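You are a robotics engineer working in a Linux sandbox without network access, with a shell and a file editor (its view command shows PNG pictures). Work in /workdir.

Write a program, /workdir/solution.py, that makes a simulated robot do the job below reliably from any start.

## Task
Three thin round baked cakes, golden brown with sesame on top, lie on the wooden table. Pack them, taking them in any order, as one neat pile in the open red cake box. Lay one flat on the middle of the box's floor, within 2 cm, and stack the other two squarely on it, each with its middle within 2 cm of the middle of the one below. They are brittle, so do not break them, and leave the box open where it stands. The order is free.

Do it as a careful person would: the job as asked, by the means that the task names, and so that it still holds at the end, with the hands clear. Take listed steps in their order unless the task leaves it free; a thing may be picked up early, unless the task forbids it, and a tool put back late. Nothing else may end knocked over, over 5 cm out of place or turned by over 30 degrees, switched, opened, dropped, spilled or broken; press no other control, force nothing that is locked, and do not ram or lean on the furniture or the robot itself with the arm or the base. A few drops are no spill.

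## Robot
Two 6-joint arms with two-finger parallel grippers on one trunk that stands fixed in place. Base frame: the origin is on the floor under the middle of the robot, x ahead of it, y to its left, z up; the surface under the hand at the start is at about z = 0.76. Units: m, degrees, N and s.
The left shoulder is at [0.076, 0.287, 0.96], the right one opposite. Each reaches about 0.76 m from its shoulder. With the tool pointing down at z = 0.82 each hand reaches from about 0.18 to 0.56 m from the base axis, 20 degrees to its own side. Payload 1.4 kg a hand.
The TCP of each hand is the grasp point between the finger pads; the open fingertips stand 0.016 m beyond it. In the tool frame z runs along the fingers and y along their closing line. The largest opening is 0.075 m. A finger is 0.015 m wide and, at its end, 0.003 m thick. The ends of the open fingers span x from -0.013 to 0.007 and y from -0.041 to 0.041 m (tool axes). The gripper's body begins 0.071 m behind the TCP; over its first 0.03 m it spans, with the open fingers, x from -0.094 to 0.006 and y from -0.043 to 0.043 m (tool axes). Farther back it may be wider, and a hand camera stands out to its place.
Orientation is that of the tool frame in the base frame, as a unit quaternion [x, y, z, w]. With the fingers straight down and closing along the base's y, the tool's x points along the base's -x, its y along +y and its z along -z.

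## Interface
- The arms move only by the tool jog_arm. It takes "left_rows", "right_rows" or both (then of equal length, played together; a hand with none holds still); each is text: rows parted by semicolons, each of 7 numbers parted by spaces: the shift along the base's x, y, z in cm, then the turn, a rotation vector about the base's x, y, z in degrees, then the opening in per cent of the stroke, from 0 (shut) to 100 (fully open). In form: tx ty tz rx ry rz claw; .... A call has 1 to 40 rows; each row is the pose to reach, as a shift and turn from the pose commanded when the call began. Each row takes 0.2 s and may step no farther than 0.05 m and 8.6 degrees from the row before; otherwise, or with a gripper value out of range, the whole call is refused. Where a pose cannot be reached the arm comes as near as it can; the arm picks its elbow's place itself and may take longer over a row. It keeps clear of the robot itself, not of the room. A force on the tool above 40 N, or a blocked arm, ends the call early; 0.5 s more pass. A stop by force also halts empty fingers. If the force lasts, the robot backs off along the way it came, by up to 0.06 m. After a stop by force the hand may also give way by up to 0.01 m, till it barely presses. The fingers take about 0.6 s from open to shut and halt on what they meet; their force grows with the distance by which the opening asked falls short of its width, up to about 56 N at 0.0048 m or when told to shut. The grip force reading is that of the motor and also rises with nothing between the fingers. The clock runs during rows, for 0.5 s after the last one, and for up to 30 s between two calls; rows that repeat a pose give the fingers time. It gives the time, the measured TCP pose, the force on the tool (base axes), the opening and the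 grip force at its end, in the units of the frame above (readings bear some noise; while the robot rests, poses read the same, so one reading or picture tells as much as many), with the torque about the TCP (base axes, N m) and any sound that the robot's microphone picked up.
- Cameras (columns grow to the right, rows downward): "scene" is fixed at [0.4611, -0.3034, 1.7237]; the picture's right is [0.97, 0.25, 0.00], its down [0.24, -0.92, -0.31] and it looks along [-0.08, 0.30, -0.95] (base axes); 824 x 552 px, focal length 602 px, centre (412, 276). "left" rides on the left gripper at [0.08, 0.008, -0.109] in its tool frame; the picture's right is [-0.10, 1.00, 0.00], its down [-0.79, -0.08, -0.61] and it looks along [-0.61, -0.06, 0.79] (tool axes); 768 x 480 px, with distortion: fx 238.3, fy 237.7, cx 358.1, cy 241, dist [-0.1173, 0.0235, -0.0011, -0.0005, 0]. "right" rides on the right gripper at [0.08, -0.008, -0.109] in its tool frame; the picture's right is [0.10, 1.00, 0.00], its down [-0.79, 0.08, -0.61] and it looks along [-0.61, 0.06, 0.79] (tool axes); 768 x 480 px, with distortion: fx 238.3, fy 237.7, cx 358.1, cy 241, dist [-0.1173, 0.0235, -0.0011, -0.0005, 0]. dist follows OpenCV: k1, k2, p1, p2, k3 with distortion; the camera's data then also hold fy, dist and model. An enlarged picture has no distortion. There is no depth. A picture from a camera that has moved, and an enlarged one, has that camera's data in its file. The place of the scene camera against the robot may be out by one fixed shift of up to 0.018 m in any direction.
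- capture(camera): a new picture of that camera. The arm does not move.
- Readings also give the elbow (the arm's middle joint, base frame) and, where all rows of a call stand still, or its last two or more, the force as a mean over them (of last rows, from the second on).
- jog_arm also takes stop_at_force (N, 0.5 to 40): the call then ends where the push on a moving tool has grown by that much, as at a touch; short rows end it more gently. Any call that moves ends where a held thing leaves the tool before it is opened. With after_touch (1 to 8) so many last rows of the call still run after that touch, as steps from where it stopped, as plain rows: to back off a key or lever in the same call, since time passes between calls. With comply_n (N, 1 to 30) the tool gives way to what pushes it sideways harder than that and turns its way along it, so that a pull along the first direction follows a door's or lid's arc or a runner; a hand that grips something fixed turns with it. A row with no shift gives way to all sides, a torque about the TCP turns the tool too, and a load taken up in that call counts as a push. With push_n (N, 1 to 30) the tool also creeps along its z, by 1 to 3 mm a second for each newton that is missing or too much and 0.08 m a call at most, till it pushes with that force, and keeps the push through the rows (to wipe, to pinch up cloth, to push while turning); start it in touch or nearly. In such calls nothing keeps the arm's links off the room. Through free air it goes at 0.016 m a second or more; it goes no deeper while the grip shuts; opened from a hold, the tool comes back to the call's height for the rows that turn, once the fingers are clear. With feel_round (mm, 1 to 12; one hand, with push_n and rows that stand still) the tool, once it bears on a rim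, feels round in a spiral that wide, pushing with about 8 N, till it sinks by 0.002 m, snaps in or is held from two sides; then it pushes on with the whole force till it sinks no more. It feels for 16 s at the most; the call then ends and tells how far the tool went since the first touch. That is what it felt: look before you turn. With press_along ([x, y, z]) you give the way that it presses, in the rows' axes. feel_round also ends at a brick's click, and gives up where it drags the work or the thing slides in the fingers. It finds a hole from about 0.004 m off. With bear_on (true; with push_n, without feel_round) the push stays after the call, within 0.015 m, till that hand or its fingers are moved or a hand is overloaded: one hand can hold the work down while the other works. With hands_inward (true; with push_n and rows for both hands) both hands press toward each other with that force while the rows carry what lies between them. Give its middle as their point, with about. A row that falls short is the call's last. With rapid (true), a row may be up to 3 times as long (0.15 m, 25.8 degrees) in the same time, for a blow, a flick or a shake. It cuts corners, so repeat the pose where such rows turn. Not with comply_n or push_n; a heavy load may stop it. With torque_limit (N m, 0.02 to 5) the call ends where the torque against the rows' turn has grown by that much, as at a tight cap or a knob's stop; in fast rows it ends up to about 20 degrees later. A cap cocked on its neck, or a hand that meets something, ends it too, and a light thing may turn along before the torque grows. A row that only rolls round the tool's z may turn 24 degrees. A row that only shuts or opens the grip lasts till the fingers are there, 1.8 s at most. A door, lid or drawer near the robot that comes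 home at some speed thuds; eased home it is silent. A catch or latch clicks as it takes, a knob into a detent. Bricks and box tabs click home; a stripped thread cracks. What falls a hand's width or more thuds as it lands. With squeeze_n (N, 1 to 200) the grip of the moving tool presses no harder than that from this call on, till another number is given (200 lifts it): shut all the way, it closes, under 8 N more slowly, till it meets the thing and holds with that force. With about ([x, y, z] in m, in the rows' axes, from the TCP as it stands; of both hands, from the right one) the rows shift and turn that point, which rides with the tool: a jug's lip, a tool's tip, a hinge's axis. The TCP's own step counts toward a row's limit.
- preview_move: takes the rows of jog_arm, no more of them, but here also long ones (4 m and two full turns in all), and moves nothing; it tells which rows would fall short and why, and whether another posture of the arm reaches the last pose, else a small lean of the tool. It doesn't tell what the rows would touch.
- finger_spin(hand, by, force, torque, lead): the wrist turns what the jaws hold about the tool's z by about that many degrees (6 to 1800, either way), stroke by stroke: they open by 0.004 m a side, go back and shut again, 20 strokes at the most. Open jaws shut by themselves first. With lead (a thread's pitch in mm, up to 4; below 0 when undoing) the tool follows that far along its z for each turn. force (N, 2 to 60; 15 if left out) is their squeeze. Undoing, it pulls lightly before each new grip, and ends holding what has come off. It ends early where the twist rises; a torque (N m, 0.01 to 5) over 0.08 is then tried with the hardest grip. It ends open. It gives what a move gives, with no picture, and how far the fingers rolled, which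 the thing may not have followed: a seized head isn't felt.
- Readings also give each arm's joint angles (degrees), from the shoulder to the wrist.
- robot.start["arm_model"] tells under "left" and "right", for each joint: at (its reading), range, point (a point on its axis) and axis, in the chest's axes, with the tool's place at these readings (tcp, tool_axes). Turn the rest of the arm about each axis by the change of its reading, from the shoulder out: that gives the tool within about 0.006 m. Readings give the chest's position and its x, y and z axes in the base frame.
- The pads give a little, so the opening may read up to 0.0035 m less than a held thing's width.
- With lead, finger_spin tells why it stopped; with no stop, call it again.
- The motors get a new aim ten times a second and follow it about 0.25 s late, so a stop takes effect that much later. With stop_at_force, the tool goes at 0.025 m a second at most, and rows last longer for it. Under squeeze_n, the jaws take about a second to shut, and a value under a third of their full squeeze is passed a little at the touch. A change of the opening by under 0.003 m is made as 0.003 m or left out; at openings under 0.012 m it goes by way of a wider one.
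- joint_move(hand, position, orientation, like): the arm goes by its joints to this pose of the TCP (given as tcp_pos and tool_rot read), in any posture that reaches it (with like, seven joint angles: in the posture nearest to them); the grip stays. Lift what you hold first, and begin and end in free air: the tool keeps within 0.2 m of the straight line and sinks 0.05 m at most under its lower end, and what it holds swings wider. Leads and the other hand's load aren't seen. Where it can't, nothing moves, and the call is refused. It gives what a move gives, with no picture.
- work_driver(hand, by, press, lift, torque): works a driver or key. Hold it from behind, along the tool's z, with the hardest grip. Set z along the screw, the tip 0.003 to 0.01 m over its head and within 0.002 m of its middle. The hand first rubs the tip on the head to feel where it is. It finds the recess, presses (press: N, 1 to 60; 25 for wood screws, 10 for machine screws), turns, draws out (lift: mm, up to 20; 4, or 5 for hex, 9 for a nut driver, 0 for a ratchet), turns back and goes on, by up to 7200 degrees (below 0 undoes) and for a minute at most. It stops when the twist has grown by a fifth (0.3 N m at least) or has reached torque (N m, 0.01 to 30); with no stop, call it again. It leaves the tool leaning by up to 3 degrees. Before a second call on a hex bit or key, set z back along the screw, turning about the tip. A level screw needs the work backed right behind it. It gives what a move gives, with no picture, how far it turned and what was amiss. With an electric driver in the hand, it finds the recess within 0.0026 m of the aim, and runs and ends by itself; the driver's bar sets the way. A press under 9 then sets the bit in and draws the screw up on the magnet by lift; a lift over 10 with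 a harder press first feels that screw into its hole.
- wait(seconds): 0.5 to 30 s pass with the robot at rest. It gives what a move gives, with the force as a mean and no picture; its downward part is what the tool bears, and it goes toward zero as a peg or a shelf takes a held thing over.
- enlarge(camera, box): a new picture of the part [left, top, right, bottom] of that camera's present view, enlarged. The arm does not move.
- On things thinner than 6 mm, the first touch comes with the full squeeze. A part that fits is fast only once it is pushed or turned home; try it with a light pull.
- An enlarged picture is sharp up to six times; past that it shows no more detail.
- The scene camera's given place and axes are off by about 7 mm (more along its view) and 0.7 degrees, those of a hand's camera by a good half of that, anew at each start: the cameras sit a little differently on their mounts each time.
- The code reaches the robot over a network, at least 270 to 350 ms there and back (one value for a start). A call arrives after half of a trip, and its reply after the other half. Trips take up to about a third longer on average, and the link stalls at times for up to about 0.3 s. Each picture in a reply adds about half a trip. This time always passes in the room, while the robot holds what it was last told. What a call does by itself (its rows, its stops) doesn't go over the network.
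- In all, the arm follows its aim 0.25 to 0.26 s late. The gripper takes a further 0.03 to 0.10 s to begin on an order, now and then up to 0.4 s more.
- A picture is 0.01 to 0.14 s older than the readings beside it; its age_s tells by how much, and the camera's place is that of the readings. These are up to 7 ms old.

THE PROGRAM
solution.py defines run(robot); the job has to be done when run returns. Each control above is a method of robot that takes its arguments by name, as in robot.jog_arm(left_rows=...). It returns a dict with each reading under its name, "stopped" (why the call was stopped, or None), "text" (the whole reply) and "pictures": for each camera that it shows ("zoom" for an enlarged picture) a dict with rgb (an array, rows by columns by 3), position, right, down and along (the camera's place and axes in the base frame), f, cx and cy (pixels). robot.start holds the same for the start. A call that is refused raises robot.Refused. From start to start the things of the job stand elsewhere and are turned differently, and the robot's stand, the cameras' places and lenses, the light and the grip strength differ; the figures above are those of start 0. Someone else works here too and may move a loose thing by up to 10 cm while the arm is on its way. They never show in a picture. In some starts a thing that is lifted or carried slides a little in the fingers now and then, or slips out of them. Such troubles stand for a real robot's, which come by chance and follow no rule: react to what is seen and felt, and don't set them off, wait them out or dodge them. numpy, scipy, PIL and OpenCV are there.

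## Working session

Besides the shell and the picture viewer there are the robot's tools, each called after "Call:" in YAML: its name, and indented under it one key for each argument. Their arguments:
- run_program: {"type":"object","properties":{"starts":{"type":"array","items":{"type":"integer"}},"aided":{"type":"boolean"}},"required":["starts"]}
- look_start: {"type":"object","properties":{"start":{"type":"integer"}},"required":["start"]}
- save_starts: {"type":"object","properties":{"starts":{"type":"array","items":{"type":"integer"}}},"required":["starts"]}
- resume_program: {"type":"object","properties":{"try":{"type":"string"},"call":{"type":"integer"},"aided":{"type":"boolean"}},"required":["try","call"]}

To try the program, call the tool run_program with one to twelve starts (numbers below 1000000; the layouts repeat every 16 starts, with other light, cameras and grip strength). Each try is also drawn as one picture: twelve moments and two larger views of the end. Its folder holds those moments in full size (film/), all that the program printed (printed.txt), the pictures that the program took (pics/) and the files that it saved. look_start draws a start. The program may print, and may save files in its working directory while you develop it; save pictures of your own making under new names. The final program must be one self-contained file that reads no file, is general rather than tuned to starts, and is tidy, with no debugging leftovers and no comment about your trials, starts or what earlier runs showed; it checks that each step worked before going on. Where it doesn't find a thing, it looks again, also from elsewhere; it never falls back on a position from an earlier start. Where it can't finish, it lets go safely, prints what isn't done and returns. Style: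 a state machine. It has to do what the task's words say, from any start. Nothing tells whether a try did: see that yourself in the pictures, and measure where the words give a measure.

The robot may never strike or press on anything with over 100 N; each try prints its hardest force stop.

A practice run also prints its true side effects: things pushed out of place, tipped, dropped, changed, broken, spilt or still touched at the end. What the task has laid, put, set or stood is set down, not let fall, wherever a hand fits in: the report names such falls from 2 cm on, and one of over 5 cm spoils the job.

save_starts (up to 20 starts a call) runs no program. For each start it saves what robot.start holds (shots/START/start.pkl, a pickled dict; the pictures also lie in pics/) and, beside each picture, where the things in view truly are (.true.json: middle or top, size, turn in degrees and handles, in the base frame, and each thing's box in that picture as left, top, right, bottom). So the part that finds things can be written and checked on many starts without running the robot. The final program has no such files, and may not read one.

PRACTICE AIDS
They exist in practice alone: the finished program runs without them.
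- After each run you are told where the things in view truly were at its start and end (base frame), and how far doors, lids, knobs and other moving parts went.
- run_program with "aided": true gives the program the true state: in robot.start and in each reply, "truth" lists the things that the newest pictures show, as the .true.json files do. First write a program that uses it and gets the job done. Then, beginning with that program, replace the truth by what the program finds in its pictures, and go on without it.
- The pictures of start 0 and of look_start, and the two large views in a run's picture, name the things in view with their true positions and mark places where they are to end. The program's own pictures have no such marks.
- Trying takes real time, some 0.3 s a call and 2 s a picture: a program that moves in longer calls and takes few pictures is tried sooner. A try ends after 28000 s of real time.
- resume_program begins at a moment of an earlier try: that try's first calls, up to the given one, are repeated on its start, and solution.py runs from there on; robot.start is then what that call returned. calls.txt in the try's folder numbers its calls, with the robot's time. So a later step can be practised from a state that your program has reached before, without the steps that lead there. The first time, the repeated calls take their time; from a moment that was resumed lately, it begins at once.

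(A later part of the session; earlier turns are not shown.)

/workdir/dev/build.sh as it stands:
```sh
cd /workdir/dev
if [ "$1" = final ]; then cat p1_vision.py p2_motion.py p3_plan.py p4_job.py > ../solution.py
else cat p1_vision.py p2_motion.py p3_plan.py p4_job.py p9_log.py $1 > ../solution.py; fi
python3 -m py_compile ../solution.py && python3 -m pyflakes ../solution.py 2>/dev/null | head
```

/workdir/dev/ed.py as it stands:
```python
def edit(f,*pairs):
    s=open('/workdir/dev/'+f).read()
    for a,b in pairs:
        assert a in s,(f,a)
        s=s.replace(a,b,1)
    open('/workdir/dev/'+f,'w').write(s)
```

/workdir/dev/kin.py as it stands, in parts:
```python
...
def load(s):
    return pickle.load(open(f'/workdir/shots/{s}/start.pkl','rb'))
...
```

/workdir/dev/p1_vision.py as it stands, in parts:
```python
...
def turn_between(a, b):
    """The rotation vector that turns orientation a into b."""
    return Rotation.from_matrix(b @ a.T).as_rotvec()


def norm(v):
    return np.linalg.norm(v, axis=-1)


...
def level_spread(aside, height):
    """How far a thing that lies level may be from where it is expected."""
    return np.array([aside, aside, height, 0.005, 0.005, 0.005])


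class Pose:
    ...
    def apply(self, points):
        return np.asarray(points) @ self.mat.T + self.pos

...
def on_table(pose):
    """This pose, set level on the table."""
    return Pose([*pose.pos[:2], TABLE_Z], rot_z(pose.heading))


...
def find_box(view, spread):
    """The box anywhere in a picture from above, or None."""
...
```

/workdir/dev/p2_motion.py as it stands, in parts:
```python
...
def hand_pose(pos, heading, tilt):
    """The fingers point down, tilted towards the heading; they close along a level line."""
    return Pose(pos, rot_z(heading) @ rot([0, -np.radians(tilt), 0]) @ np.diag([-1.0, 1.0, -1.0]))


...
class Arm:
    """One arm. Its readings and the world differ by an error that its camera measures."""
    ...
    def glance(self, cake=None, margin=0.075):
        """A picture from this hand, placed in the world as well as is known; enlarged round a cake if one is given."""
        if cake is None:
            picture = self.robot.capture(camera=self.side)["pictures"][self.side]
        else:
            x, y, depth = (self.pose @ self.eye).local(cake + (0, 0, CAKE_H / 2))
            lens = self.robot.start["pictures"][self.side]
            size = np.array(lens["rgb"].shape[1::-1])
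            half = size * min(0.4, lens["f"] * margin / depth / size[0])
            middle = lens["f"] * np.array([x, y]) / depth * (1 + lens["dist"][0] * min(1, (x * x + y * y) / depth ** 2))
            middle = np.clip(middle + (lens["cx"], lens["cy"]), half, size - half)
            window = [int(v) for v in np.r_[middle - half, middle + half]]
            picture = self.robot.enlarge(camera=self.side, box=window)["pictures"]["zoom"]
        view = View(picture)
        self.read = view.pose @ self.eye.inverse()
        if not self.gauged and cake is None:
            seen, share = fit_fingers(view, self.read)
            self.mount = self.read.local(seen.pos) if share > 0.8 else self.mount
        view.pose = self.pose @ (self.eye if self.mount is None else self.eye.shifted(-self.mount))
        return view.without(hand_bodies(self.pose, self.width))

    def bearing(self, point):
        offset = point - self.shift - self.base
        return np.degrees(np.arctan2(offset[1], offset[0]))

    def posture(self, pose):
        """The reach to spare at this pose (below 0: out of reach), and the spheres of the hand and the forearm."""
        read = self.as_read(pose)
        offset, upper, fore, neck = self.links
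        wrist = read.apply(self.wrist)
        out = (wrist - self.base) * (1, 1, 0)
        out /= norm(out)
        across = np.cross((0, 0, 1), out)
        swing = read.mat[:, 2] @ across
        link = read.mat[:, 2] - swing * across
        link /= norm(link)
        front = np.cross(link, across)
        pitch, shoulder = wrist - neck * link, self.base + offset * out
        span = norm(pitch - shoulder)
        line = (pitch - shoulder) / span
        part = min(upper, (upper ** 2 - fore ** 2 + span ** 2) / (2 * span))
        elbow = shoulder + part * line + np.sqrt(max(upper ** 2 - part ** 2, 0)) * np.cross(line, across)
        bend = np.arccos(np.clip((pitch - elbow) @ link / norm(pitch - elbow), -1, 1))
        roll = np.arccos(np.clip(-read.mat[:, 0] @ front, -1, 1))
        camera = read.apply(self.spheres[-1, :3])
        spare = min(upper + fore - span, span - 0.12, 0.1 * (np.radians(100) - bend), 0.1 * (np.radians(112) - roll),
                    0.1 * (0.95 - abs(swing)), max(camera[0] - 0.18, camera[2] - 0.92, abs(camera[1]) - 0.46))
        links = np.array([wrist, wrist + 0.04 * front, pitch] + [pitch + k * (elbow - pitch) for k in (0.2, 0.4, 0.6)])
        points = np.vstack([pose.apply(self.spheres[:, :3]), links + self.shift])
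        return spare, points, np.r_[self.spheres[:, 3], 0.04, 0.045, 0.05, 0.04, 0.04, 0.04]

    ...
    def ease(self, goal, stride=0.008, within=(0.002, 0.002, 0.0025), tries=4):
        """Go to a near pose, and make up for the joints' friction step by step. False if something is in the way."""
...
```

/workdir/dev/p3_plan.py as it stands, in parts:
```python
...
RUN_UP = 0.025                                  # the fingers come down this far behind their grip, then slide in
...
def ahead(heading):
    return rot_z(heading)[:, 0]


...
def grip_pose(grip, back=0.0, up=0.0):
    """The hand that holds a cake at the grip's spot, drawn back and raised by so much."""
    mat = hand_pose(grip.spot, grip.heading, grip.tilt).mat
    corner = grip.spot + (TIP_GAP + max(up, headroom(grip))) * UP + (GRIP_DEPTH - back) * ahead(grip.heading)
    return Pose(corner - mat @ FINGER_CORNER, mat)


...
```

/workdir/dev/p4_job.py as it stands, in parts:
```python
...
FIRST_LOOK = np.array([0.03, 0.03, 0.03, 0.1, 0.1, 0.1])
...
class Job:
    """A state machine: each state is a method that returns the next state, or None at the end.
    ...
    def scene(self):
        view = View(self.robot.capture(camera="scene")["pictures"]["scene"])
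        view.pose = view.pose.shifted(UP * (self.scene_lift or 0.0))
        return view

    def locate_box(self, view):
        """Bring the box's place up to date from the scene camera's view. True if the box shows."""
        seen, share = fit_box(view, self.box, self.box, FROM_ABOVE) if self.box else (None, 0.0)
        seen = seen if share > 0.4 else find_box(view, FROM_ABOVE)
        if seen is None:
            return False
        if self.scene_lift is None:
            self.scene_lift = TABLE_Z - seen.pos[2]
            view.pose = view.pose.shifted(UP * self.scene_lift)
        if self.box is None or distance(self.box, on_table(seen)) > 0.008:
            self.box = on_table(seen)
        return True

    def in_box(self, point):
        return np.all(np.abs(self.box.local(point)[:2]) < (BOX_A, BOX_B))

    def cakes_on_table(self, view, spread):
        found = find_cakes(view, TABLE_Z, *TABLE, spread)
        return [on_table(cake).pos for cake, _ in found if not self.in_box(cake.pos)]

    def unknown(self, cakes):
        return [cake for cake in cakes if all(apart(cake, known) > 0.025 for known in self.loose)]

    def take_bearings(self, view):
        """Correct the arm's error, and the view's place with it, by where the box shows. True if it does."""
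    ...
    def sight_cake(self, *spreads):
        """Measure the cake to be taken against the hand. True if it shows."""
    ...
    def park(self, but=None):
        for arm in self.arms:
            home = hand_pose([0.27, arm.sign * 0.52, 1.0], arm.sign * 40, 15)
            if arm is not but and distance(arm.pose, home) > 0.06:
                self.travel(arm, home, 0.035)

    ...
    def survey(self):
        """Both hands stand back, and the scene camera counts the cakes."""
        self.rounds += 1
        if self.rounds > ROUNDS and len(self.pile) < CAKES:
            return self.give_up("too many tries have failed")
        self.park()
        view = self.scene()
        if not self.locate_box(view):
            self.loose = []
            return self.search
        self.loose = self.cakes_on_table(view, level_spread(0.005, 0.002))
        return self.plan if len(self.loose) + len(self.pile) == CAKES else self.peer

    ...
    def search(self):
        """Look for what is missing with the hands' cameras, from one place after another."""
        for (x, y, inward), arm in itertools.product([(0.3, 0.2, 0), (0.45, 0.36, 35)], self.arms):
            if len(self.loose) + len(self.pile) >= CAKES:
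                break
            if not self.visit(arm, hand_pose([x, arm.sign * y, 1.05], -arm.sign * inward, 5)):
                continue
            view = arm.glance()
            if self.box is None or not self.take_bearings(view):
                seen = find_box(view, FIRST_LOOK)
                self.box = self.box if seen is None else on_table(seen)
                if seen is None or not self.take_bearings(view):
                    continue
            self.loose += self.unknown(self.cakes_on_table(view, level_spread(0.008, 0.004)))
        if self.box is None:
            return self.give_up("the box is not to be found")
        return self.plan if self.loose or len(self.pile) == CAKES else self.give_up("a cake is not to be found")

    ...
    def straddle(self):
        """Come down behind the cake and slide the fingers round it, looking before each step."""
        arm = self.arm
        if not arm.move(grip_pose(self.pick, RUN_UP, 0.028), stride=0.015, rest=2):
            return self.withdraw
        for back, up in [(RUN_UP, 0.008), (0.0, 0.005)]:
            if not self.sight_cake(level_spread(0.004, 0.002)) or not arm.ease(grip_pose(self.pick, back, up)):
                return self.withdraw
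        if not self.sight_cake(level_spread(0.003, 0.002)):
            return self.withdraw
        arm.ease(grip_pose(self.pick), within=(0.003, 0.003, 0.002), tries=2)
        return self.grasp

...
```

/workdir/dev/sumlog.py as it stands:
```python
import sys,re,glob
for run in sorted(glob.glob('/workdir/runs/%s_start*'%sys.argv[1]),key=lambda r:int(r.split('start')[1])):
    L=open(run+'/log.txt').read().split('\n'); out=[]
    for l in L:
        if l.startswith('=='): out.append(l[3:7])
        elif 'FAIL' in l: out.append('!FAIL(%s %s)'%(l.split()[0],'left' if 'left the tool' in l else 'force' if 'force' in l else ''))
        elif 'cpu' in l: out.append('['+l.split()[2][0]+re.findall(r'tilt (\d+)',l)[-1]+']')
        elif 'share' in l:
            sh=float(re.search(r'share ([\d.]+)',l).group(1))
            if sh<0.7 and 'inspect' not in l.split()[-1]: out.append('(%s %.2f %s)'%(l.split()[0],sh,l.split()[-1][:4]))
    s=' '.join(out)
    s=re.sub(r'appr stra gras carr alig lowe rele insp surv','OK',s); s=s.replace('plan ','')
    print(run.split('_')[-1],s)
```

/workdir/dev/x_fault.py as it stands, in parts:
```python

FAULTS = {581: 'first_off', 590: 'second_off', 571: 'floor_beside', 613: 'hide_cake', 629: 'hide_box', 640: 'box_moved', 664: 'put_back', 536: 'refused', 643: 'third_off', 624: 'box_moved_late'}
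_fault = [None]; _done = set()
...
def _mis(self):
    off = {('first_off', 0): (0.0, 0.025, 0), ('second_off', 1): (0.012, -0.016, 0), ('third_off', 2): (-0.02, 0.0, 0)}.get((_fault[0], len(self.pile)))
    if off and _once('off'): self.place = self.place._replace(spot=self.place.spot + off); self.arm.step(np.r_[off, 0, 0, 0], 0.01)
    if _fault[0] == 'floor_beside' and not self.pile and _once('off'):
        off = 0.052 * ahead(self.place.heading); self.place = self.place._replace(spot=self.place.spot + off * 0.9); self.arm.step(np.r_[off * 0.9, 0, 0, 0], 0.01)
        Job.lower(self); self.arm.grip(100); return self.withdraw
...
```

```bash
cd /workdir/dev && sed -n '1,45p' ../runs/015_start1/log.txt | cut -c1-260 | sed -n '18,42p'; grep -n -B1 -A1 "40.8" ../runs/015_start1/calls.txt | cut -c1-400; for s in 1 5 10 14; do grep -A0 "^   box (" ../runs/015_start$s/log.txt | head -3 | sed 's/array//g' | cut -c1-150; done
```

```text
    box share 0.99 hand moves [ 4.3  0.6 -3.4] [ 0.9 -1.6  0.6] o002_box.jpg
    bearings True shift [ 28.7  -2.8 -11.9] twist [ 4.2  0.4 -1.1] mount [ 2.8 -1.  -1.6]
    cake [350.3 -41.7 760.5] moved [ 3.  -0.8  0.5] lean 0.1 share 1.00 ses 0.199 0.50 o003_approach.jpg
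== straddle
  t23.4 l n4  at [333.3 -19.8 810.4] lag [ 1.1 -1.3  4.1] [-0.1 -0.7  0. ] F [-1.0, 0.1, 1.4] w 0.075 0.0 true [348 -43 760]/0  
    cake [350.4 -40.1 759.7] moved [ 0.1  1.6 -0.3] lean 0.0 share 0.98 ses 0.195 0.49 o004_straddle.jpg
  t26.0 l n4  at [332.3 -17.1 785.5] lag [ 1.1 -1.4  3.4] [ 0.2 -0.5 -0. ] F [-0.1, 0.0, 1.8] w 0.075 0.1 true [ 346 -129  760]/0  
    cake [348.7 -38.6 757. ] moved [-1.7  1.6 -3. ] lean 0.0 share 0.28 ses 0.042 0.51 o005_straddle.jpg
== withdraw
  t27.9 l n1  at [332.3 -17.1 785.5] lag [ 1.1 -1.4  3.4] [ 0.2 -0.5 -0. ] F [-0.7, -0.6, 2.1] w 0.075 0.0 true [ 346 -129  760]/0  
  t30.1 l n7  at [331.1 -15.5 853.9] lag [-1.2  1.6 -6.1] [0.7 0.5 0. ] F [0.5, 0.3, -2.6] w 0.075 0.1 true [ 346 -129  760]/0  
== survey
  t34.9 l n18  at [269.9 518.1 999.7] lag [-0.1 -1.9 -0.3] [ 0.  -0.2 -0.5] F [-2.0, -4.6, -3.2] w 0.075 0.2   
    found at 760.0 [(array([ 450.9, -232. ,  759.8]), 1.0), (array([356.5, 102.4, 759.8]), 0.88), (array([ 344.2, -127. ,  759.9]), 0.88)]
   box (array([645.2, -58.6, 760. ]), 148) loose [array([ 450.9, -232. ,  760. ]), array([356.5, 102.4, 760. ]), array([ 344.2, -127. ,  760. ])] pile []
== plan
   cpu 1.9 left 0.06 [356.5 102.4 760. ] hd -48 tilt 45 | 0.25 [641.  -55.9 761. ] hd -33 tilt 45 |
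== approach
  t40.8 l n17 FAIL at [287.5 269.8 953.2] lag [-49.3 145.5  95. ] [ 0.1 13.  35.6] F [1.0, 2.2, 2.4] w 0.075 0.0   ['left hand out of reach, approached as far as the arm can: row 10 (row 10: the arm would me']
== survey
  t43.6 l n9  at [270.7 516.7 997.3] lag [ 0.7 -3.3 -2.7] [ 0.3 -0.2 -0.9] F [-1.5, -5.3, -4.3] w 0.075 0.1   
    found at 760.0 [(array([ 450.9, -232. ,  759.8]), 1.0), (array([356.5, 102.3, 759.8]), 0.88), (array([ 344.2, -127.1,  759.9]), 0.89)]
   box (array([645.2, -58.6, 760. ]), 148) loose [array([ 450.9, -232. ,  760. ]), array([356.5, 102.3, 760. ]), array([ 344.2, -127.1,  760. ])] pile []
== plan
   cpu 1.7 left 0.12 [356.5 102.3 760. ] hd -60 tilt 45 | 0.25 [641.  -55.9 761. ] hd -33 tilt 45 |
17-17 35.1 s capture
18:18 40.8 s jog_arm
19-19 43.6 s jog_arm
   box (([645.2, -58.6, 760. ]), 148) loose [([ 450.9, -232. ,  760. ]), ([356.4, 102.4, 760. ]), ([347.3, -40.9, 760. ])] pile []
--
   box (([645.2, -58.6, 760. ]), 148) loose [([ 450.9, -232. ,  760. ]), ([356.5, 102.4, 760. ]), ([ 344.2, -127. ,  760. ])] pile []
   box (([570.2, -26. , 760. ]), -44) loose [([ 409.1, -277.5,  760. ]), ([347. , 154.2, 760. ]), ([362. ,  29.2, 760. ])] pile []
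--
   box (([570.2, -26. , 760. ]), -44) loose [([ 379.4, -218.1,  760. ]), ([347. , 154.2, 760. ]), ([362. ,  29.1, 760. ])] pile []
   box (([656.4,   0.3, 760. ]), -128) loose [([467.6, 107.4, 760. ]), ([ 436.2, -160.4,  760. ]), ([400.1, -61.8, 760. ])] pile []
--
   box (([656.4,   0.3, 760. ]), -128) loose [([ 436.2, -160.4,  760. ]), ([370.9,  95.8, 760. ]), ([400.1, -61.8, 760. ])] pile []
   box (([519.4,   8.5, 760. ]), 145) loose [([ 371.4, -211.7,  760. ]), ([319. , 161.3, 760. ]), ([319.5, -55.5, 760. ])] pile []
--
   box (([519.4,   8.5, 760. ]), 145) loose [([ 371.4, -211.8,  760. ]), ([318., 161., 760.]), ([319.5, -55.6, 760. ])] pile []
```

```bash
cd /workdir/dev && cat > x_prev.py <<'E'


def run(robot):
    rng = np.random.default_rng(0); out = []
    job = Job(robot); _job[0] = job; job.state = 'x'; job.park()
    for arm in job.arms:
        n = 0
        while n < 350:
            pos = np.array([rng.uniform(.15, .45), arm.sign * rng.uniform(-.25, .55), rng.uniform(.78, 1.12)])
            pose = hand_pose(pos, arm.bearing(pos) + rng.uniform(-80, 80), rng.uniform(5, 60))
            spare = arm.posture(pose)[0]
            if spare < -0.0: continue
            n += 1
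            row = np.r_[100 * (pose.pos - arm.aim.pos), np.degrees(turn_between(arm.aim.mat, pose.mat)), 100]
            try: text = robot.preview_move(**{arm.side + '_rows': ' '.join('%.3f' % v for v in row)})['text']
            except robot.Refused as e: text = 'REFUSED %s' % e
            out.append((arm.side, pose.pos, pose.mat, spare, text))
    pickle.dump(out, open('prev.pkl', 'wb'))
E
sh build.sh x_prev.py
```

```text
(no output)
```

Call:
run_program:
  starts: [1]
  aided: true

```text
start 1: the program ran to its end; ended at 207 s after 702 calls; force stops 0; side effects: none; picture: runs/016_start1/film.png
truly, at the start (base frame, m): baked cake middle [0.336, 0.113, 0.768], turned -162.0 degrees; cake box top [0.624, -0.047, 0.761], turned 148.0 degrees; baked cake middle [0.327, -0.03, 0.768], turned 143.0 degrees; baked cake middle [0.43, -0.221, 0.768], turned -10.0 degrees; cake box lid middle [0.572, -0.131, 0.903], turned to 98.1 degrees (shut 0.0, open 105.0); cake box middle [0.624, -0.047, 0.785], turned 148.0 degrees
truly, at the end (base frame, m): baked cake middle [0.336, 0.113, 0.768], turned -162.0 degrees; cake box top [0.624, -0.047, 0.761], turned 148.0 degrees; baked cake middle [0.327, -0.03, 0.768], turned 143.0 degrees; baked cake middle [0.43, -0.221, 0.768], turned -10.0 degrees; dough log middle [0.613, 0.56, 0.775]; dough log middle [0.607, 0.631, 0.776]; dough tray middle [0.632, 0.464, 0.776], turned 6.0 degrees
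truly, parts that move: cake box lid turns from 0 (shut) to 105 (open) degrees: 98.1 at the start, 98.1 to 98.1 on the way, 98.1 at the end
```

```bash
cd /workdir/dev && python3 - <<'E'
import pickle,re,collections
o=pickle.load(open('../runs/016_start1/prev.pkl','rb'))
c=collections.Counter(re.sub(r'[-\d.]+','#',t[4])[:330] for t in o)
for k,v in c.most_common(14): print(v,repr(k))
E
```

```text
662 'every row is in reach'
8 "left hand would fall short: row # (row #: the arm would meet the robot's body; short by # m and # degrees; no clear posture reaches the last pose from here; it does with the tool turned by [#, #, #] degrees about the base axes)"
8 "right hand would fall short: row # (row #: the arm would meet the robot's body; short by # m and # degrees; no clear posture reaches the last pose from here)"
8 "right hand would fall short: row # (row #: the arm would meet the robot's body; short by # m and # degrees; no clear posture reaches the last pose from here; it does with the tool turned by [#, #, #] degrees about the base axes)"
6 "left hand would fall short: row # (row #: the arm would meet the robot's body; short by # m and # degrees; another posture of the arm reaches the last pose)"
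6 "left hand would fall short: row # (row #: the arm would meet the robot's body; short by # m and # degrees; no clear posture reaches the last pose from here)"
2 "right hand would fall short: row # (row #: the arm would meet the robot's body; short by # m and # degrees; another posture of the arm reaches the last pose)"
```

```bash
cd /workdir/dev && cat > t26.py <<'E'
exec(open('p1_vision.py').read()+open('p2_motion.py').read()+open('p3_plan.py').read())
import pickle,re
from kin import load
np.set_printoptions(precision=3,suppress=True,linewidth=200)
class R: pass
r=R(); r.start=load(1); arms={s:Arm(r,s) for s in('left','right')}
o=pickle.load(open('../runs/016_start1/prev.pkl','rb')); rows=[]
for side,pos,mat,spare,text in o:
    a=arms[side]; p=Pose(pos,mat); cam=p.apply(a.spheres[-1,:3]); sp,pts,rad=a.posture(p); wrist=pts[-6]; pitch=pts[-4]
    m=(1,a.sign,1); bad='short' in text
    rows.append((bad,norm((cam-a.base)[:2]),cam*m,wrist*m,pitch*m,pos*m,sp,re.search(r'short by [\d.]+',text).group(0) if bad else '', 'another' in text))
print(a.base)
for x in sorted(rows,key=lambda x:x[1]):
    if x[0] or x[1]<0.125: print('BAD' if x[0] else 'ok ','%.3f'%x[1],'cam',x[2],'wrist',x[3],'pitch',x[4],'tcp',x[5],'%.3f'%x[6],x[7][8:],'other' if x[8] else '')
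E
python3 t26.py | cut -c1-170 | head -75
```

```text
[ 0.06 -0.3   0.96]
BAD 0.017 cam [0.048 0.288 0.955] wrist [0.09  0.285 1.088] pitch [0.041 0.309 1.138] tcp [0.195 0.299 0.952] 0.035  0.096 
BAD 0.022 cam [0.067 0.321 0.928] wrist [0.118 0.297 1.057] pitch [0.066 0.3   1.108] tcp [0.205 0.272 0.91 ] 0.008  0.097 
BAD 0.030 cam [0.03  0.307 0.946] wrist [0.116 0.317 1.057] pitch [0.078 0.305 1.12 ] tcp [0.166 0.327 0.892] 0.026  0.094 
BAD 0.034 cam [0.04  0.328 0.988] wrist [0.102 0.369 1.107] pitch [0.079 0.331 1.166] tcp [0.154 0.412 0.949] 0.053  0.039 
BAD 0.038 cam [0.031 0.276 0.966] wrist [0.138 0.257 1.054] pitch [0.119 0.268 1.125] tcp [0.15  0.256 0.882] 0.046  0.135 
ok  0.040 cam [0.068 0.261 1.101] wrist [0.141 0.214 1.211] pitch [0.116 0.241 1.275] tcp [0.185 0.191 1.047] 0.025  
BAD 0.046 cam [0.091 0.335 0.997] wrist [0.157 0.321 1.12 ] pitch [0.111 0.311 1.176] tcp [0.233 0.315 0.965] 0.063  0.021 
BAD 0.051 cam [0.109 0.316 0.984] wrist [0.157 0.314 1.115] pitch [0.101 0.306 1.163] tcp [0.255 0.326 0.974] 0.064  0.036 
BAD 0.054 cam [0.108 0.325 0.936] wrist [0.206 0.391 1.011] pitch [0.193 0.383 1.083] tcp [0.199 0.386 0.839] 0.016  0.048 
BAD 0.055 cam [0.109 0.326 0.965] wrist [0.188 0.242 1.044] pitch [0.172 0.25  1.116] tcp [0.187 0.243 0.872] 0.045  0.052 
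ok  0.057 cam [0.088 0.35  1.116] wrist [0.14  0.278 1.223] pitch [0.11  0.286 1.29 ] tcp [0.17  0.244 1.057] 0.005  
BAD 0.061 cam [0.114 0.329 0.998] wrist [0.206 0.411 1.064] pitch [0.197 0.405 1.137] tcp [0.192 0.396 0.893] 0.060  0.01 
ok  0.066 cam [0.033 0.36  1.015] wrist [0.145 0.361 1.099] pitch [0.13  0.35  1.171] tcp [0.151 0.361 0.927] 0.034  
ok  0.069 cam [0.117 0.339 1.124] wrist [0.148 0.271 1.242] pitch [0.113 0.283 1.306] tcp [0.183 0.214 1.084] 0.009  
BAD 0.070 cam [0.124 0.329 0.958] wrist [0.227 0.256 1.018] pitch [0.22  0.257 1.092] tcp [0.203 0.271 0.849] 0.038  0.021 
ok  0.070 cam [0.097 0.36  1.144] wrist [0.169 0.368 1.264] pitch [0.131 0.345 1.323] tcp [0.237 0.384 1.106] 0.023  
ok  0.073 cam [0.131 0.318 1.069] wrist [0.175 0.403 1.171] pitch [0.152 0.382 1.238] tcp [0.188 0.436 1.003] 0.038  
ok  0.073 cam [0.078 0.371 1.075] wrist [0.126 0.373 1.207] pitch [0.092 0.335 1.26 ] tcp [0.223 0.393 1.066] 0.044  
ok  0.074 cam [0.122 0.259 0.988] wrist [0.165 0.308 1.112] pitch [0.128 0.305 1.176] tcp [0.209 0.373 0.959] 0.042  
ok  0.078 cam [0.132 0.329 1.02 ] wrist [0.181 0.434 1.098] pitch [0.17  0.422 1.17 ] tcp [0.18  0.431 0.926] 0.052  
ok  0.084 cam [0.129 0.254 1.037] wrist [0.187 0.244 1.164] pitch [0.141 0.264 1.218] tcp [0.274 0.241 1.016] 0.068  
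ok  0.084 cam [0.144 0.292 1.079] wrist [0.173 0.289 1.215] pitch [0.112 0.295 1.256] tcp [0.289 0.31  1.09 ] 0.069  
ok  0.086 cam [0.12  0.361 0.971] wrist [0.234 0.374 1.051] pitch [0.217 0.366 1.123] tcp [0.234 0.374 0.879] 0.051  
BAD 0.086 cam [0.1   0.223 0.956] wrist [0.205 0.285 1.024] pitch [0.196 0.286 1.098] tcp [0.191 0.275 0.853] 0.036  0.105 
BAD 0.087 cam [0.146 0.289 0.933] wrist [0.238 0.23  1.021] pitch [0.217 0.239 1.091] tcp [0.248 0.225 0.849] 0.013  0.064 other
ok  0.093 cam [0.112 0.223 1.11 ] wrist [0.173 0.284 1.22 ] pitch [0.15  0.287 1.291] tcp [0.206 0.322 1.056] 0.002  
ok  0.093 cam [0.153 0.297 1.121] wrist [0.183 0.264 1.253] pitch [0.129 0.28  1.301] tcp [0.265 0.203 1.115] 0.048  
BAD 0.093 cam [0.142 0.256 0.943] wrist [0.194 0.223 1.068] pitch [0.15  0.248 1.122] tcp [0.27  0.189 0.917] 0.023  0.113 other
ok  0.093 cam [0.127 0.364 0.937] wrist [0.181 0.321 1.059] pitch [0.142 0.315 1.121] tcp [0.244 0.282 0.904] 0.017  
ok  0.093 cam [0.137 0.353 1.022] wrist [0.156 0.321 1.157] pitch [0.113 0.312 1.216] tcp [0.234 0.242 1.025] 0.026  
ok  0.097 cam [0.144 0.253 1.048] wrist [0.169 0.326 1.165] pitch [0.147 0.321 1.235] tcp [0.183 0.388 1.005] 0.019  
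ok  0.097 cam [0.13  0.234 1.168] wrist [0.224 0.263 1.267] pitch [0.198 0.269 1.336] tcp [0.253 0.274 1.098] 0.000  
ok  0.097 cam [0.127 0.23  1.113] wrist [0.161 0.243 1.248] pitch [0.126 0.263 1.31 ] tcp [0.254 0.303 1.116] 0.018  
ok  0.097 cam [0.1   0.389 1.033] wrist [0.126 0.4   1.17 ] pitch [0.092 0.348 1.21 ] tcp [0.217 0.477 1.046] 0.071  
ok  0.097 cam [0.144 0.348 1.066] wrist [0.248 0.395 1.147] pitch [0.231 0.386 1.218] tcp [0.25  0.396 0.975] 0.041  
ok  0.098 cam [0.06  0.202 1.142] wrist [0.169 0.179 1.227] pitch [0.157 0.192 1.299] tcp [0.175 0.179 1.055] 0.001  
ok  0.098 cam [0.137 0.361 1.104] wrist [0.221 0.355 1.215] pitch [0.185 0.343 1.278] tcp [0.274 0.357 1.052] 0.038  
ok  0.099 cam [0.143 0.246 1.007] wrist [0.203 0.167 1.106] pitch [0.18  0.188 1.173] tcp [0.223 0.145 0.936] 0.072  
ok  0.100 cam [0.118 0.381 1.144] wrist [0.241 0.367 1.209] pitch [0.233 0.364 1.283] tcp [0.219 0.368 1.039] 0.001  
ok  0.103 cam [0.155 0.339 1.093] wrist [0.197 0.337 1.227] pitch [0.141 0.322 1.272] tcp [0.301 0.353 1.091] 0.065  
ok  0.103 cam [0.163 0.302 1.121] wrist [0.262 0.379 1.182] pitch [0.255 0.376 1.256] tcp [0.242 0.361 1.013] 0.011  
ok  0.103 cam [0.14  0.236 0.953] wrist [0.201 0.223 1.078] pitch [0.158 0.246 1.134] tcp [0.284 0.217 0.928] 0.033  
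ok  0.105 cam [0.165 0.293 1.107] wrist [0.185 0.415 1.171] pitch [0.18  0.411 1.244] tcp [0.183 0.392 1.   ] 0.010  
ok  0.106 cam [0.131 0.378 0.937] wrist [0.23  0.443 1.012] pitch [0.218 0.433 1.085] tcp [0.224 0.438 0.84 ] 0.017  
ok  0.109 cam [0.157 0.251 1.015] wrist [0.23  0.222 1.131] pitch [0.19  0.24  1.191] tcp [0.29  0.206 0.971] 0.080  
ok  0.109 cam [0.167 0.322 0.994] wrist [0.208 0.265 1.115] pitch [0.167 0.275 1.176] tcp [0.258 0.212 0.959] 0.059  
ok  0.110 cam [0.149 0.364 1.072] wrist [0.187 0.365 1.206] pitch [0.134 0.338 1.25 ] tcp [0.293 0.393 1.073] 0.075  
ok  0.111 cam [0.092 0.406 1.128] wrist [0.157 0.47  1.233] pitch [0.14  0.44  1.298] tcp [0.185 0.502 1.066] 0.030  
ok  0.111 cam [0.094 0.406 1.036] wrist [0.217 0.384 1.1  ] pitch [0.211 0.38  1.173] tcp [0.193 0.387 0.929] 0.040  
BAD 0.111 cam [0.101 0.197 0.941] wrist [0.174 0.209 1.06 ] pitch [0.151 0.228 1.127] tcp [0.239 0.226 0.901] 0.021  0.119 other
ok  0.114 cam [0.173 0.308 1.092] wrist [0.186 0.404 1.194] pitch [0.168 0.389 1.264] tcp [0.188 0.438 1.025] 0.021  
ok  0.114 cam [0.167 0.34  1.09 ] wrist [0.23  0.443 1.161] pitch [0.221 0.435 1.234] tcp [0.224 0.43  0.989] 0.027  
ok  0.115 cam [0.157 0.239 1.059] wrist [0.162 0.154 1.17 ] pitch [0.141 0.185 1.235] tcp [0.171 0.102 1.007] 0.053  
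ok  0.115 cam [0.161 0.356 1.085] wrist [0.182 0.386 1.22 ] pitch [0.135 0.353 1.267] tcp [0.223 0.489 1.088] 0.051  
ok  0.116 cam [0.144 0.22  1.081] wrist [0.222 0.172 1.186] pitch [0.194 0.194 1.252] tcp [0.259 0.153 1.02 ] 0.049  
ok  0.116 cam [0.163 0.246 1.178] wrist [0.217 0.165 1.278] pitch [0.193 0.185 1.345] tcp [0.237 0.14  1.109] 0.008  
ok  0.116 cam [0.133 0.39  1.047] wrist [0.182 0.469 1.152] pitch [0.161 0.44  1.217] tcp [0.2   0.505 0.985] 0.062  
ok  0.118 cam [0.173 0.267 0.929] wrist [0.264 0.311 1.025] pitch [0.237 0.309 1.094] tcp [0.287 0.324 0.855] 0.009  
ok  0.118 cam [0.149 0.378 1.049] wrist [0.167 0.46  1.16 ] pitch [0.147 0.43  1.225] tcp [0.174 0.513 0.997] 0.059  
BAD 0.119 cam [0.073 0.182 0.944] wrist [0.199 0.178 1.006] pitch [0.194 0.182 1.08 ] tcp [0.173 0.177 0.836] 0.024  0.191 
ok  0.119 cam [0.112 0.407 1.062] wrist [0.147 0.441 1.193] pitch [0.117 0.393 1.241] tcp [0.205 0.52  1.052] 0.077  
ok  0.120 cam [0.072 0.42  1.027] wrist [0.164 0.432 1.131] pitch [0.146 0.41  1.2  ] tcp [0.203 0.441 0.964] 0.052  
ok  0.121 cam [0.156 0.372 1.027] wrist [0.189 0.34  1.159] pitch [0.147 0.327 1.218] tcp [0.272 0.282 1.02 ] 0.034  
ok  0.121 cam [0.181 0.297 1.102] wrist [0.225 0.342 1.227] pitch [0.183 0.331 1.286] tcp [0.275 0.406 1.075] 0.042  
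ok  0.121 cam [0.154 0.223 1.054] wrist [0.274 0.203 1.122] pitch [0.263 0.208 1.196] tcp [0.257 0.205 0.951] 0.042  
ok  0.123 cam [0.181 0.277 1.147] wrist [0.273 0.248 1.247] pitch [0.242 0.256 1.314] tcp [0.306 0.24  1.078] 0.023  
BAD 0.130 cam [0.127 0.189 0.929] wrist [0.207 0.095 0.994] pitch [0.201 0.103 1.067] tcp [0.192 0.11  0.823] 0.009  0.227 
BAD 0.131 cam [0.095 0.174 0.923] wrist [0.128 0.115 1.046] pitch [0.112 0.159 1.102] tcp [0.173 0.054 0.891] 0.003  0.28 other
BAD 0.139 cam [0.181 0.233 0.872] wrist [0.21  0.161 0.988] pitch [0.179 0.189 1.049] tcp [0.239 0.105 0.828] 0.001  0.182 other
BAD 0.140 cam [0.197 0.327 0.877] wrist [0.188 0.265 1.002] pitch [0.172 0.269 1.074] tcp [0.187 0.183 0.85 ] 0.017  0.057 
BAD 0.140 cam [0.062 0.16  0.944] wrist [0.165 0.22  1.017] pitch [0.161 0.223 1.09 ] tcp [0.155 0.214 0.845] 0.024  0.177 
BAD 0.143 cam [0.084 0.441 0.942] wrist [0.182 0.375 1.016] pitch [0.176 0.371 1.09 ] tcp [0.174 0.379 0.844] 0.022  0.027 
BAD 0.145 cam [0.078 0.444 1.003] wrist [0.146 0.359 1.091] pitch [0.143 0.357 1.165] tcp [0.154 0.35  0.92 ] 0.021  0.028 
BAD 0.148 cam [0.097 0.444 0.986] wrist [0.145 0.372 1.096] pitch [0.146 0.372 1.17 ] tcp [0.177 0.333 0.931] 0.016  0.016 
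```

```bash
cd /workdir/dev && python3 - <<'E'
from ed import edit
edit('p2_motion.py',
('''        spare = min(upper + fore - span, span - 0.12, 0.1 * (np.radians(100) - bend), 0.1 * (np.radians(112) - roll),
                    0.1 * (0.95 - abs(swing)), max(camera[0] - 0.18, camera[2] - 0.92, abs(camera[1]) - 0.46))
''','''        joints = 0.1 * min(np.radians(100) - bend, np.radians(112) - roll, 0.95 - abs(swing))
        trunk = max(camera[0] - 0.18, camera[2] - 0.92, abs(camera[1]) - 0.46)
        spare = min(upper + fore - span, span - 0.12, joints, trunk, norm(camera - self.base) - 0.12, read.pos[0] - 0.2)
'''),
("if not self.gauged and cake is None:","if self.mount is None and cake is None:"),
("if share > 0.8 else self.mount","if share > 0.8 else None"))
edit('p4_job.py',
('''            self.box = on_table(seen)
        return True
''','''            self.set_box(seen)
        return True

    def set_box(self, seen):
        """The box stands here now. An arm that isn't carrying a cake has to be gauged by it anew."""
        self.box = on_table(seen)
        for arm in self.arms:
            arm.gauged = arm.gauged and arm is self.arm and self.held is not None
'''),
('''                seen = find_box(view, FIRST_LOOK)
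                self.box = self.box if seen is None else on_table(seen)
                if seen is None or not self.take_bearings(view):
                    continue
''','''                seen = find_box(view, FIRST_LOOK)
                if seen is None:
                    continue
                self.set_box(seen)
                self.take_bearings(view)
'''),
('''        view = self.scene()
        self.locate_box(view)
        if self.box is not box or self.unknown(self.cakes_on_table(view, level_spread(0.005, 0.002))):
            return self.survey
''','''        view = self.scene()
        if self.locate_box(view) and (self.box is not box or self.unknown(self.cakes_on_table(view))):
            return self.survey
'''),
("    def cakes_on_table(self, view, spread):","    def cakes_on_table(self, view, spread=level_spread(0.005, 0.002)):"),
("self.loose = self.cakes_on_table(view, level_spread(0.005, 0.002))","self.loose = self.cakes_on_table(view)"),
('''        for back, up in [(RUN_UP, 0.008), (0.0, 0.005)]:
            if not self.sight_cake(level_spread(0.004, 0.002)) or not arm.ease(grip_pose(self.pick, back, up)):
                return self.withdraw
        if not self.sight_cake(level_spread(0.003, 0.002)):
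            return self.withdraw
''','''        walled = self.in_box(self.pick.spot)   # from low down, the box's wall hides such a cake
        for back, up in [(RUN_UP, 0.008), (0.0, 0.005)]:
            if not (self.sight_cake(level_spread(0.004, 0.002)) or walled) or not arm.ease(grip_pose(self.pick, back, up)):
                return self.withdraw
        if not (self.sight_cake(level_spread(0.003, 0.002)) or walled):
            return self.withdraw
'''))
edit('x_fault.py',("off = 0.052 * ahead(self.place.heading)","off = 0.04 * ahead(self.place.heading + 70)"),("(-0.02, 0.0, 0)","(-0.026, 0.0, 0)"),
 ("643: 'third_off',","643: 'third_off', 657: 'first_off', 707: 'second_off', 646: 'floor_beside',"))
E
sh build.sh x_fault.py
```

```text
(no output)
```

Call:
run_program:
  starts: [0,8,11,12,6,7,13]
  aided: true

```text
start 0: the program ran to its end; ended at 245 s after 141 calls; force stops 0; side effects: none; picture: runs/017_start0/film.png
truly, at the start (base frame, m): baked cake middle [0.354, 0.189, 0.768], turned -10.0 degrees; cake box top [0.581, 0.028, 0.761], turned -149.0 degrees; baked cake middle [0.357, 0.083, 0.768], turned -22.0 degrees; baked cake middle [0.359, -0.318, 0.768], turned -102.0 degrees; cake box lid middle [0.631, -0.056, 0.903], turned to 98.1 degrees (shut 0.0, open 105.0); cake box middle [0.581, 0.028, 0.785], turned -149.0 degrees
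truly, at the end (base frame, m): baked cake middle [0.585, 0.027, 0.77], turned 9.0 degrees; cake box top [0.581, 0.028, 0.761], turned -149.0 degrees; baked cake middle [0.584, 0.03, 0.786], turned -17.0 degrees; baked cake middle [0.584, 0.029, 0.801], turned -85.0 degrees
truly, parts that move: cake box lid turns from 0 (shut) to 105 (open) degrees: 98.1 at the start, 98.1 to 98.1 on the way, 98.1 at the end

start 8: the program ran to its end; ended at 230 s after 129 calls; force stops 0; side effects: none; picture: runs/017_start8/film.png
truly, at the start (base frame, m): baked cake middle [0.343, 0.183, 0.768], turned 3.0 degrees; cake box top [0.571, 0.054, 0.761], turned -85.0 degrees; baked cake middle [0.333, 0.071, 0.768], turned 156.0 degrees; baked cake middle [0.477, -0.156, 0.768], turned -106.0 degrees; cake box middle [0.571, 0.054, 0.785], turned -85.0 degrees; cake box lid middle [0.669, 0.063, 0.903], turned to 98.1 degrees (shut 0.0, open 105.0)
truly, at the end (base frame, m): baked cake middle [0.569, 0.054, 0.77], turned -30.0 degrees; cake box top [0.572, 0.054, 0.761], turned -85.0 degrees; baked cake middle [0.572, 0.055, 0.786], turned 170.0 degrees; baked cake middle [0.571, 0.056, 0.801], turned -91.0 degrees
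truly, parts that move: cake box lid turns from 0 (shut) to 105 (open) degrees: 98.1 at the start, 98.1 to 105 on the way, 105 at the end

start 11: the program ran to its end; ended at 259 s after 141 calls; force stops 0; side effects: none; picture: runs/017_start11/film.png
truly, at the start (base frame, m): baked cake middle [0.358, 0.097, 0.768], turned -93.0 degrees; cake box top [0.629, -0.047, 0.761], turned -53.0 degrees; baked cake middle [0.389, -0.068, 0.768], turned 100.0 degrees; baked cake middle [0.422, -0.254, 0.768], turned -41.0 degrees; cake box middle [0.629, -0.047, 0.785], turned -53.0 degrees
truly, at the end (base frame, m): baked cake middle [0.633, -0.043, 0.77], turned -24.0 degrees; cake box top [0.629, -0.047, 0.761], turned -53.0 degrees; baked cake middle [0.634, -0.044, 0.786], turned 86.0 degrees; baked cake middle [0.635, -0.046, 0.801], turned -91.0 degrees; dough log middle [0.614, 0.61, 0.775]; dough log middle [0.607, 0.681, 0.776]; dough tray middle [0.632, 0.514, 0.776], turned 6.0 degrees
truly, parts that move: cake box lid turns from 0 (shut) to 105 (open) degrees: 98.1 at the start, 98.1 to 98.1 on the way, 98.1 at the end

start 12: the program ran to its end; ended at 203 s after 120 calls; force stops 0; side effects: none; picture: runs/017_start12/film.png
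truly, at the start (base frame, m): baked cake middle [0.341, 0.121, 0.768], turned 99.0 degrees; cake box top [0.643, -0.036, 0.761], turned 16.0 degrees; baked cake middle [0.396, -0.045, 0.768], turned -78.0 degrees; baked cake middle [0.354, -0.197, 0.768], turned 15.0 degrees; cake box lid middle [0.616, 0.058, 0.903], turned to 98.1 degrees (shut 0.0, open 105.0); cake box middle [0.643, -0.036, 0.785], turned 16.0 degrees
truly, at the end (base frame, m): baked cake middle [0.647, -0.035, 0.77], turned -92.0 degrees; cake box top [0.643, -0.036, 0.761], turned 16.0 degrees; baked cake middle [0.65, -0.032, 0.786], turned -4.0 degrees; baked cake middle [0.654, -0.028, 0.801], turned 90.0 degrees
truly, parts that move: cake box lid turns from 0 (shut) to 105 (open) degrees: 98.1 at the start, 98.1 to 98.1 on the way, 98.1 at the end

start 6: the program ran to its end; ended at 70 s after 35 calls; force stops 0; side effects: none; picture: runs/017_start6/film.png
truly, at the start (base frame, m): baked cake middle [0.376, 0.104, 0.768], turned 130.0 degrees; cake box top [0.657, -0.033, 0.761], turned 149.0 degrees; baked cake middle [0.344, -0.097, 0.768], turned -26.0 degrees; baked cake middle [0.342, -0.228, 0.768], turned 96.0 degrees; cake box lid middle [0.606, -0.117, 0.903], turned to 98.1 degrees (shut 0.0, open 105.0); cake box middle [0.657, -0.033, 0.785], turned 149.0 degrees
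truly, at the end (base frame, m): baked cake middle [0.656, -0.009, 0.77], turned 134.0 degrees; cake box top [0.657, -0.033, 0.761], turned 149.0 degrees; baked cake middle [0.344, -0.097, 0.768], turned -26.0 degrees; baked cake middle [0.342, -0.228, 0.768], turned 96.0 degrees
truly, parts that move: cake box lid turns from 0 (shut) to 105 (open) degrees: 98.1 at the start, 98.1 to 98.1 on the way, 98.1 at the end
Not done: no arm can bring a cake into the box. 0 of 3 cakes lie squarely in the pile.

start 7: the program ran to its end; ended at 136 s after 70 calls; force stops 0; side effects: none; picture: runs/017_start7/film.png
truly, at the start (base frame, m): baked cake middle [0.354, 0.097, 0.768], turned -91.0 degrees; cake box top [0.707, 0.018, 0.761], turned 173.0 degrees; baked cake middle [0.328, -0.035, 0.768], turned -9.0 degrees; baked cake middle [0.374, -0.135, 0.768], turned 131.0 degrees; cake box lid middle [0.696, -0.08, 0.903], turned to 98.1 degrees (shut 0.0, open 105.0)
truly, at the end (base frame, m): baked cake middle [0.703, 0.023, 0.77], turned -70.0 degrees; cake box top [0.707, 0.018, 0.761], turned 173.0 degrees; baked cake middle [0.719, 0.006, 0.786], turned 13.0 degrees; baked cake middle [0.374, -0.135, 0.768], turned 131.0 degrees
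truly, parts that move: cake box lid turns from 0 (shut) to 105 (open) degrees: 98.1 at the start, 98.1 to 98.1 on the way, 98.1 at the end
Not done: no arm can bring a cake into the box. 1 of 3 cakes lie squarely in the pile.

start 13: the program ran to its end; ended at 86 s after 39 calls; force stops 0; side effects: none; picture: runs/017_start13/film.png
truly, at the start (base frame, m): baked cake middle [0.4, 0.175, 0.768], turned 33.0 degrees; cake box top [0.646, 0.024, 0.761], turned 14.0 degrees; baked cake middle [0.393, 0.066, 0.768], turned 25.0 degrees; baked cake middle [0.356, -0.311, 0.768], turned 131.0 degrees; cake box lid middle [0.622, 0.119, 0.903], turned to 98.1 degrees (shut 0.0, open 105.0); cake box middle [0.646, 0.024, 0.785], turned 14.0 degrees
truly, at the end (base frame, m): baked cake middle [0.4, 0.175, 0.768], turned 33.0 degrees; cake box top [0.644, 0.026, 0.761], turned 13.0 degrees; baked cake middle [0.653, 0.059, 0.77], turned -8.0 degrees; baked cake middle [0.356, -0.311, 0.768], turned 131.0 degrees
truly, parts that move: cake box lid turns from 0 (shut) to 105 (open) degrees: 98.1 at the start, 98.1 to 98.4 on the way, 98.4 at the end
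Not done: no arm can bring a cake into the box. 0 of 3 cakes lie squarely in the pile.
```

```bash
cd /workdir/dev && python3 sumlog.py 017 | cut -c1-420
```

```text
start0 surv [l35] gaug [l30] appr stra (cake 0.12 o004) with surv [l35] appr stra gras carr alig lowe rele insp [l30] appr stra (cake 0.00 o019) gras carr alig lowe rele insp surv [l35] OK [r35] gaug [r40] OK [r40] fini
start6 surv [l55] gaug [l50] appr stra gras carr alig lowe rele insp [r50] gaug [r50] fini
start7 surv [l58] gaug [l58] OK [l60] appr stra gras carr alig lowe rele insp [r60] gaug [r60] fini
start8 surv [l30] gaug [l30] appr stra gras carr alig lowe with surv peer (cake 0.40 o011) [l35] OK [l30] OK [r40] gaug [r40] OK [r40] fini
start11 surv sear [r40] gaug [r45] OK sear [r45] OK sear [r45] appr stra gras !FAIL(t152.5 left) with surv sear [r45] appr stra gras !FAIL(t194.2 left) with surv sear [l45] gaug [l50] OK sear [l50] fini
start12 surv [r45] gaug [r40] OK [r45] OK [r45] appr stra gras carr alig lowe rele insp [r45] OK [r45] fini
start13 surv [r50] gaug [r50] appr stra gras carr alig lowe with surv peer (cake 0.25 o011) [l50] gaug [l50] fini
```

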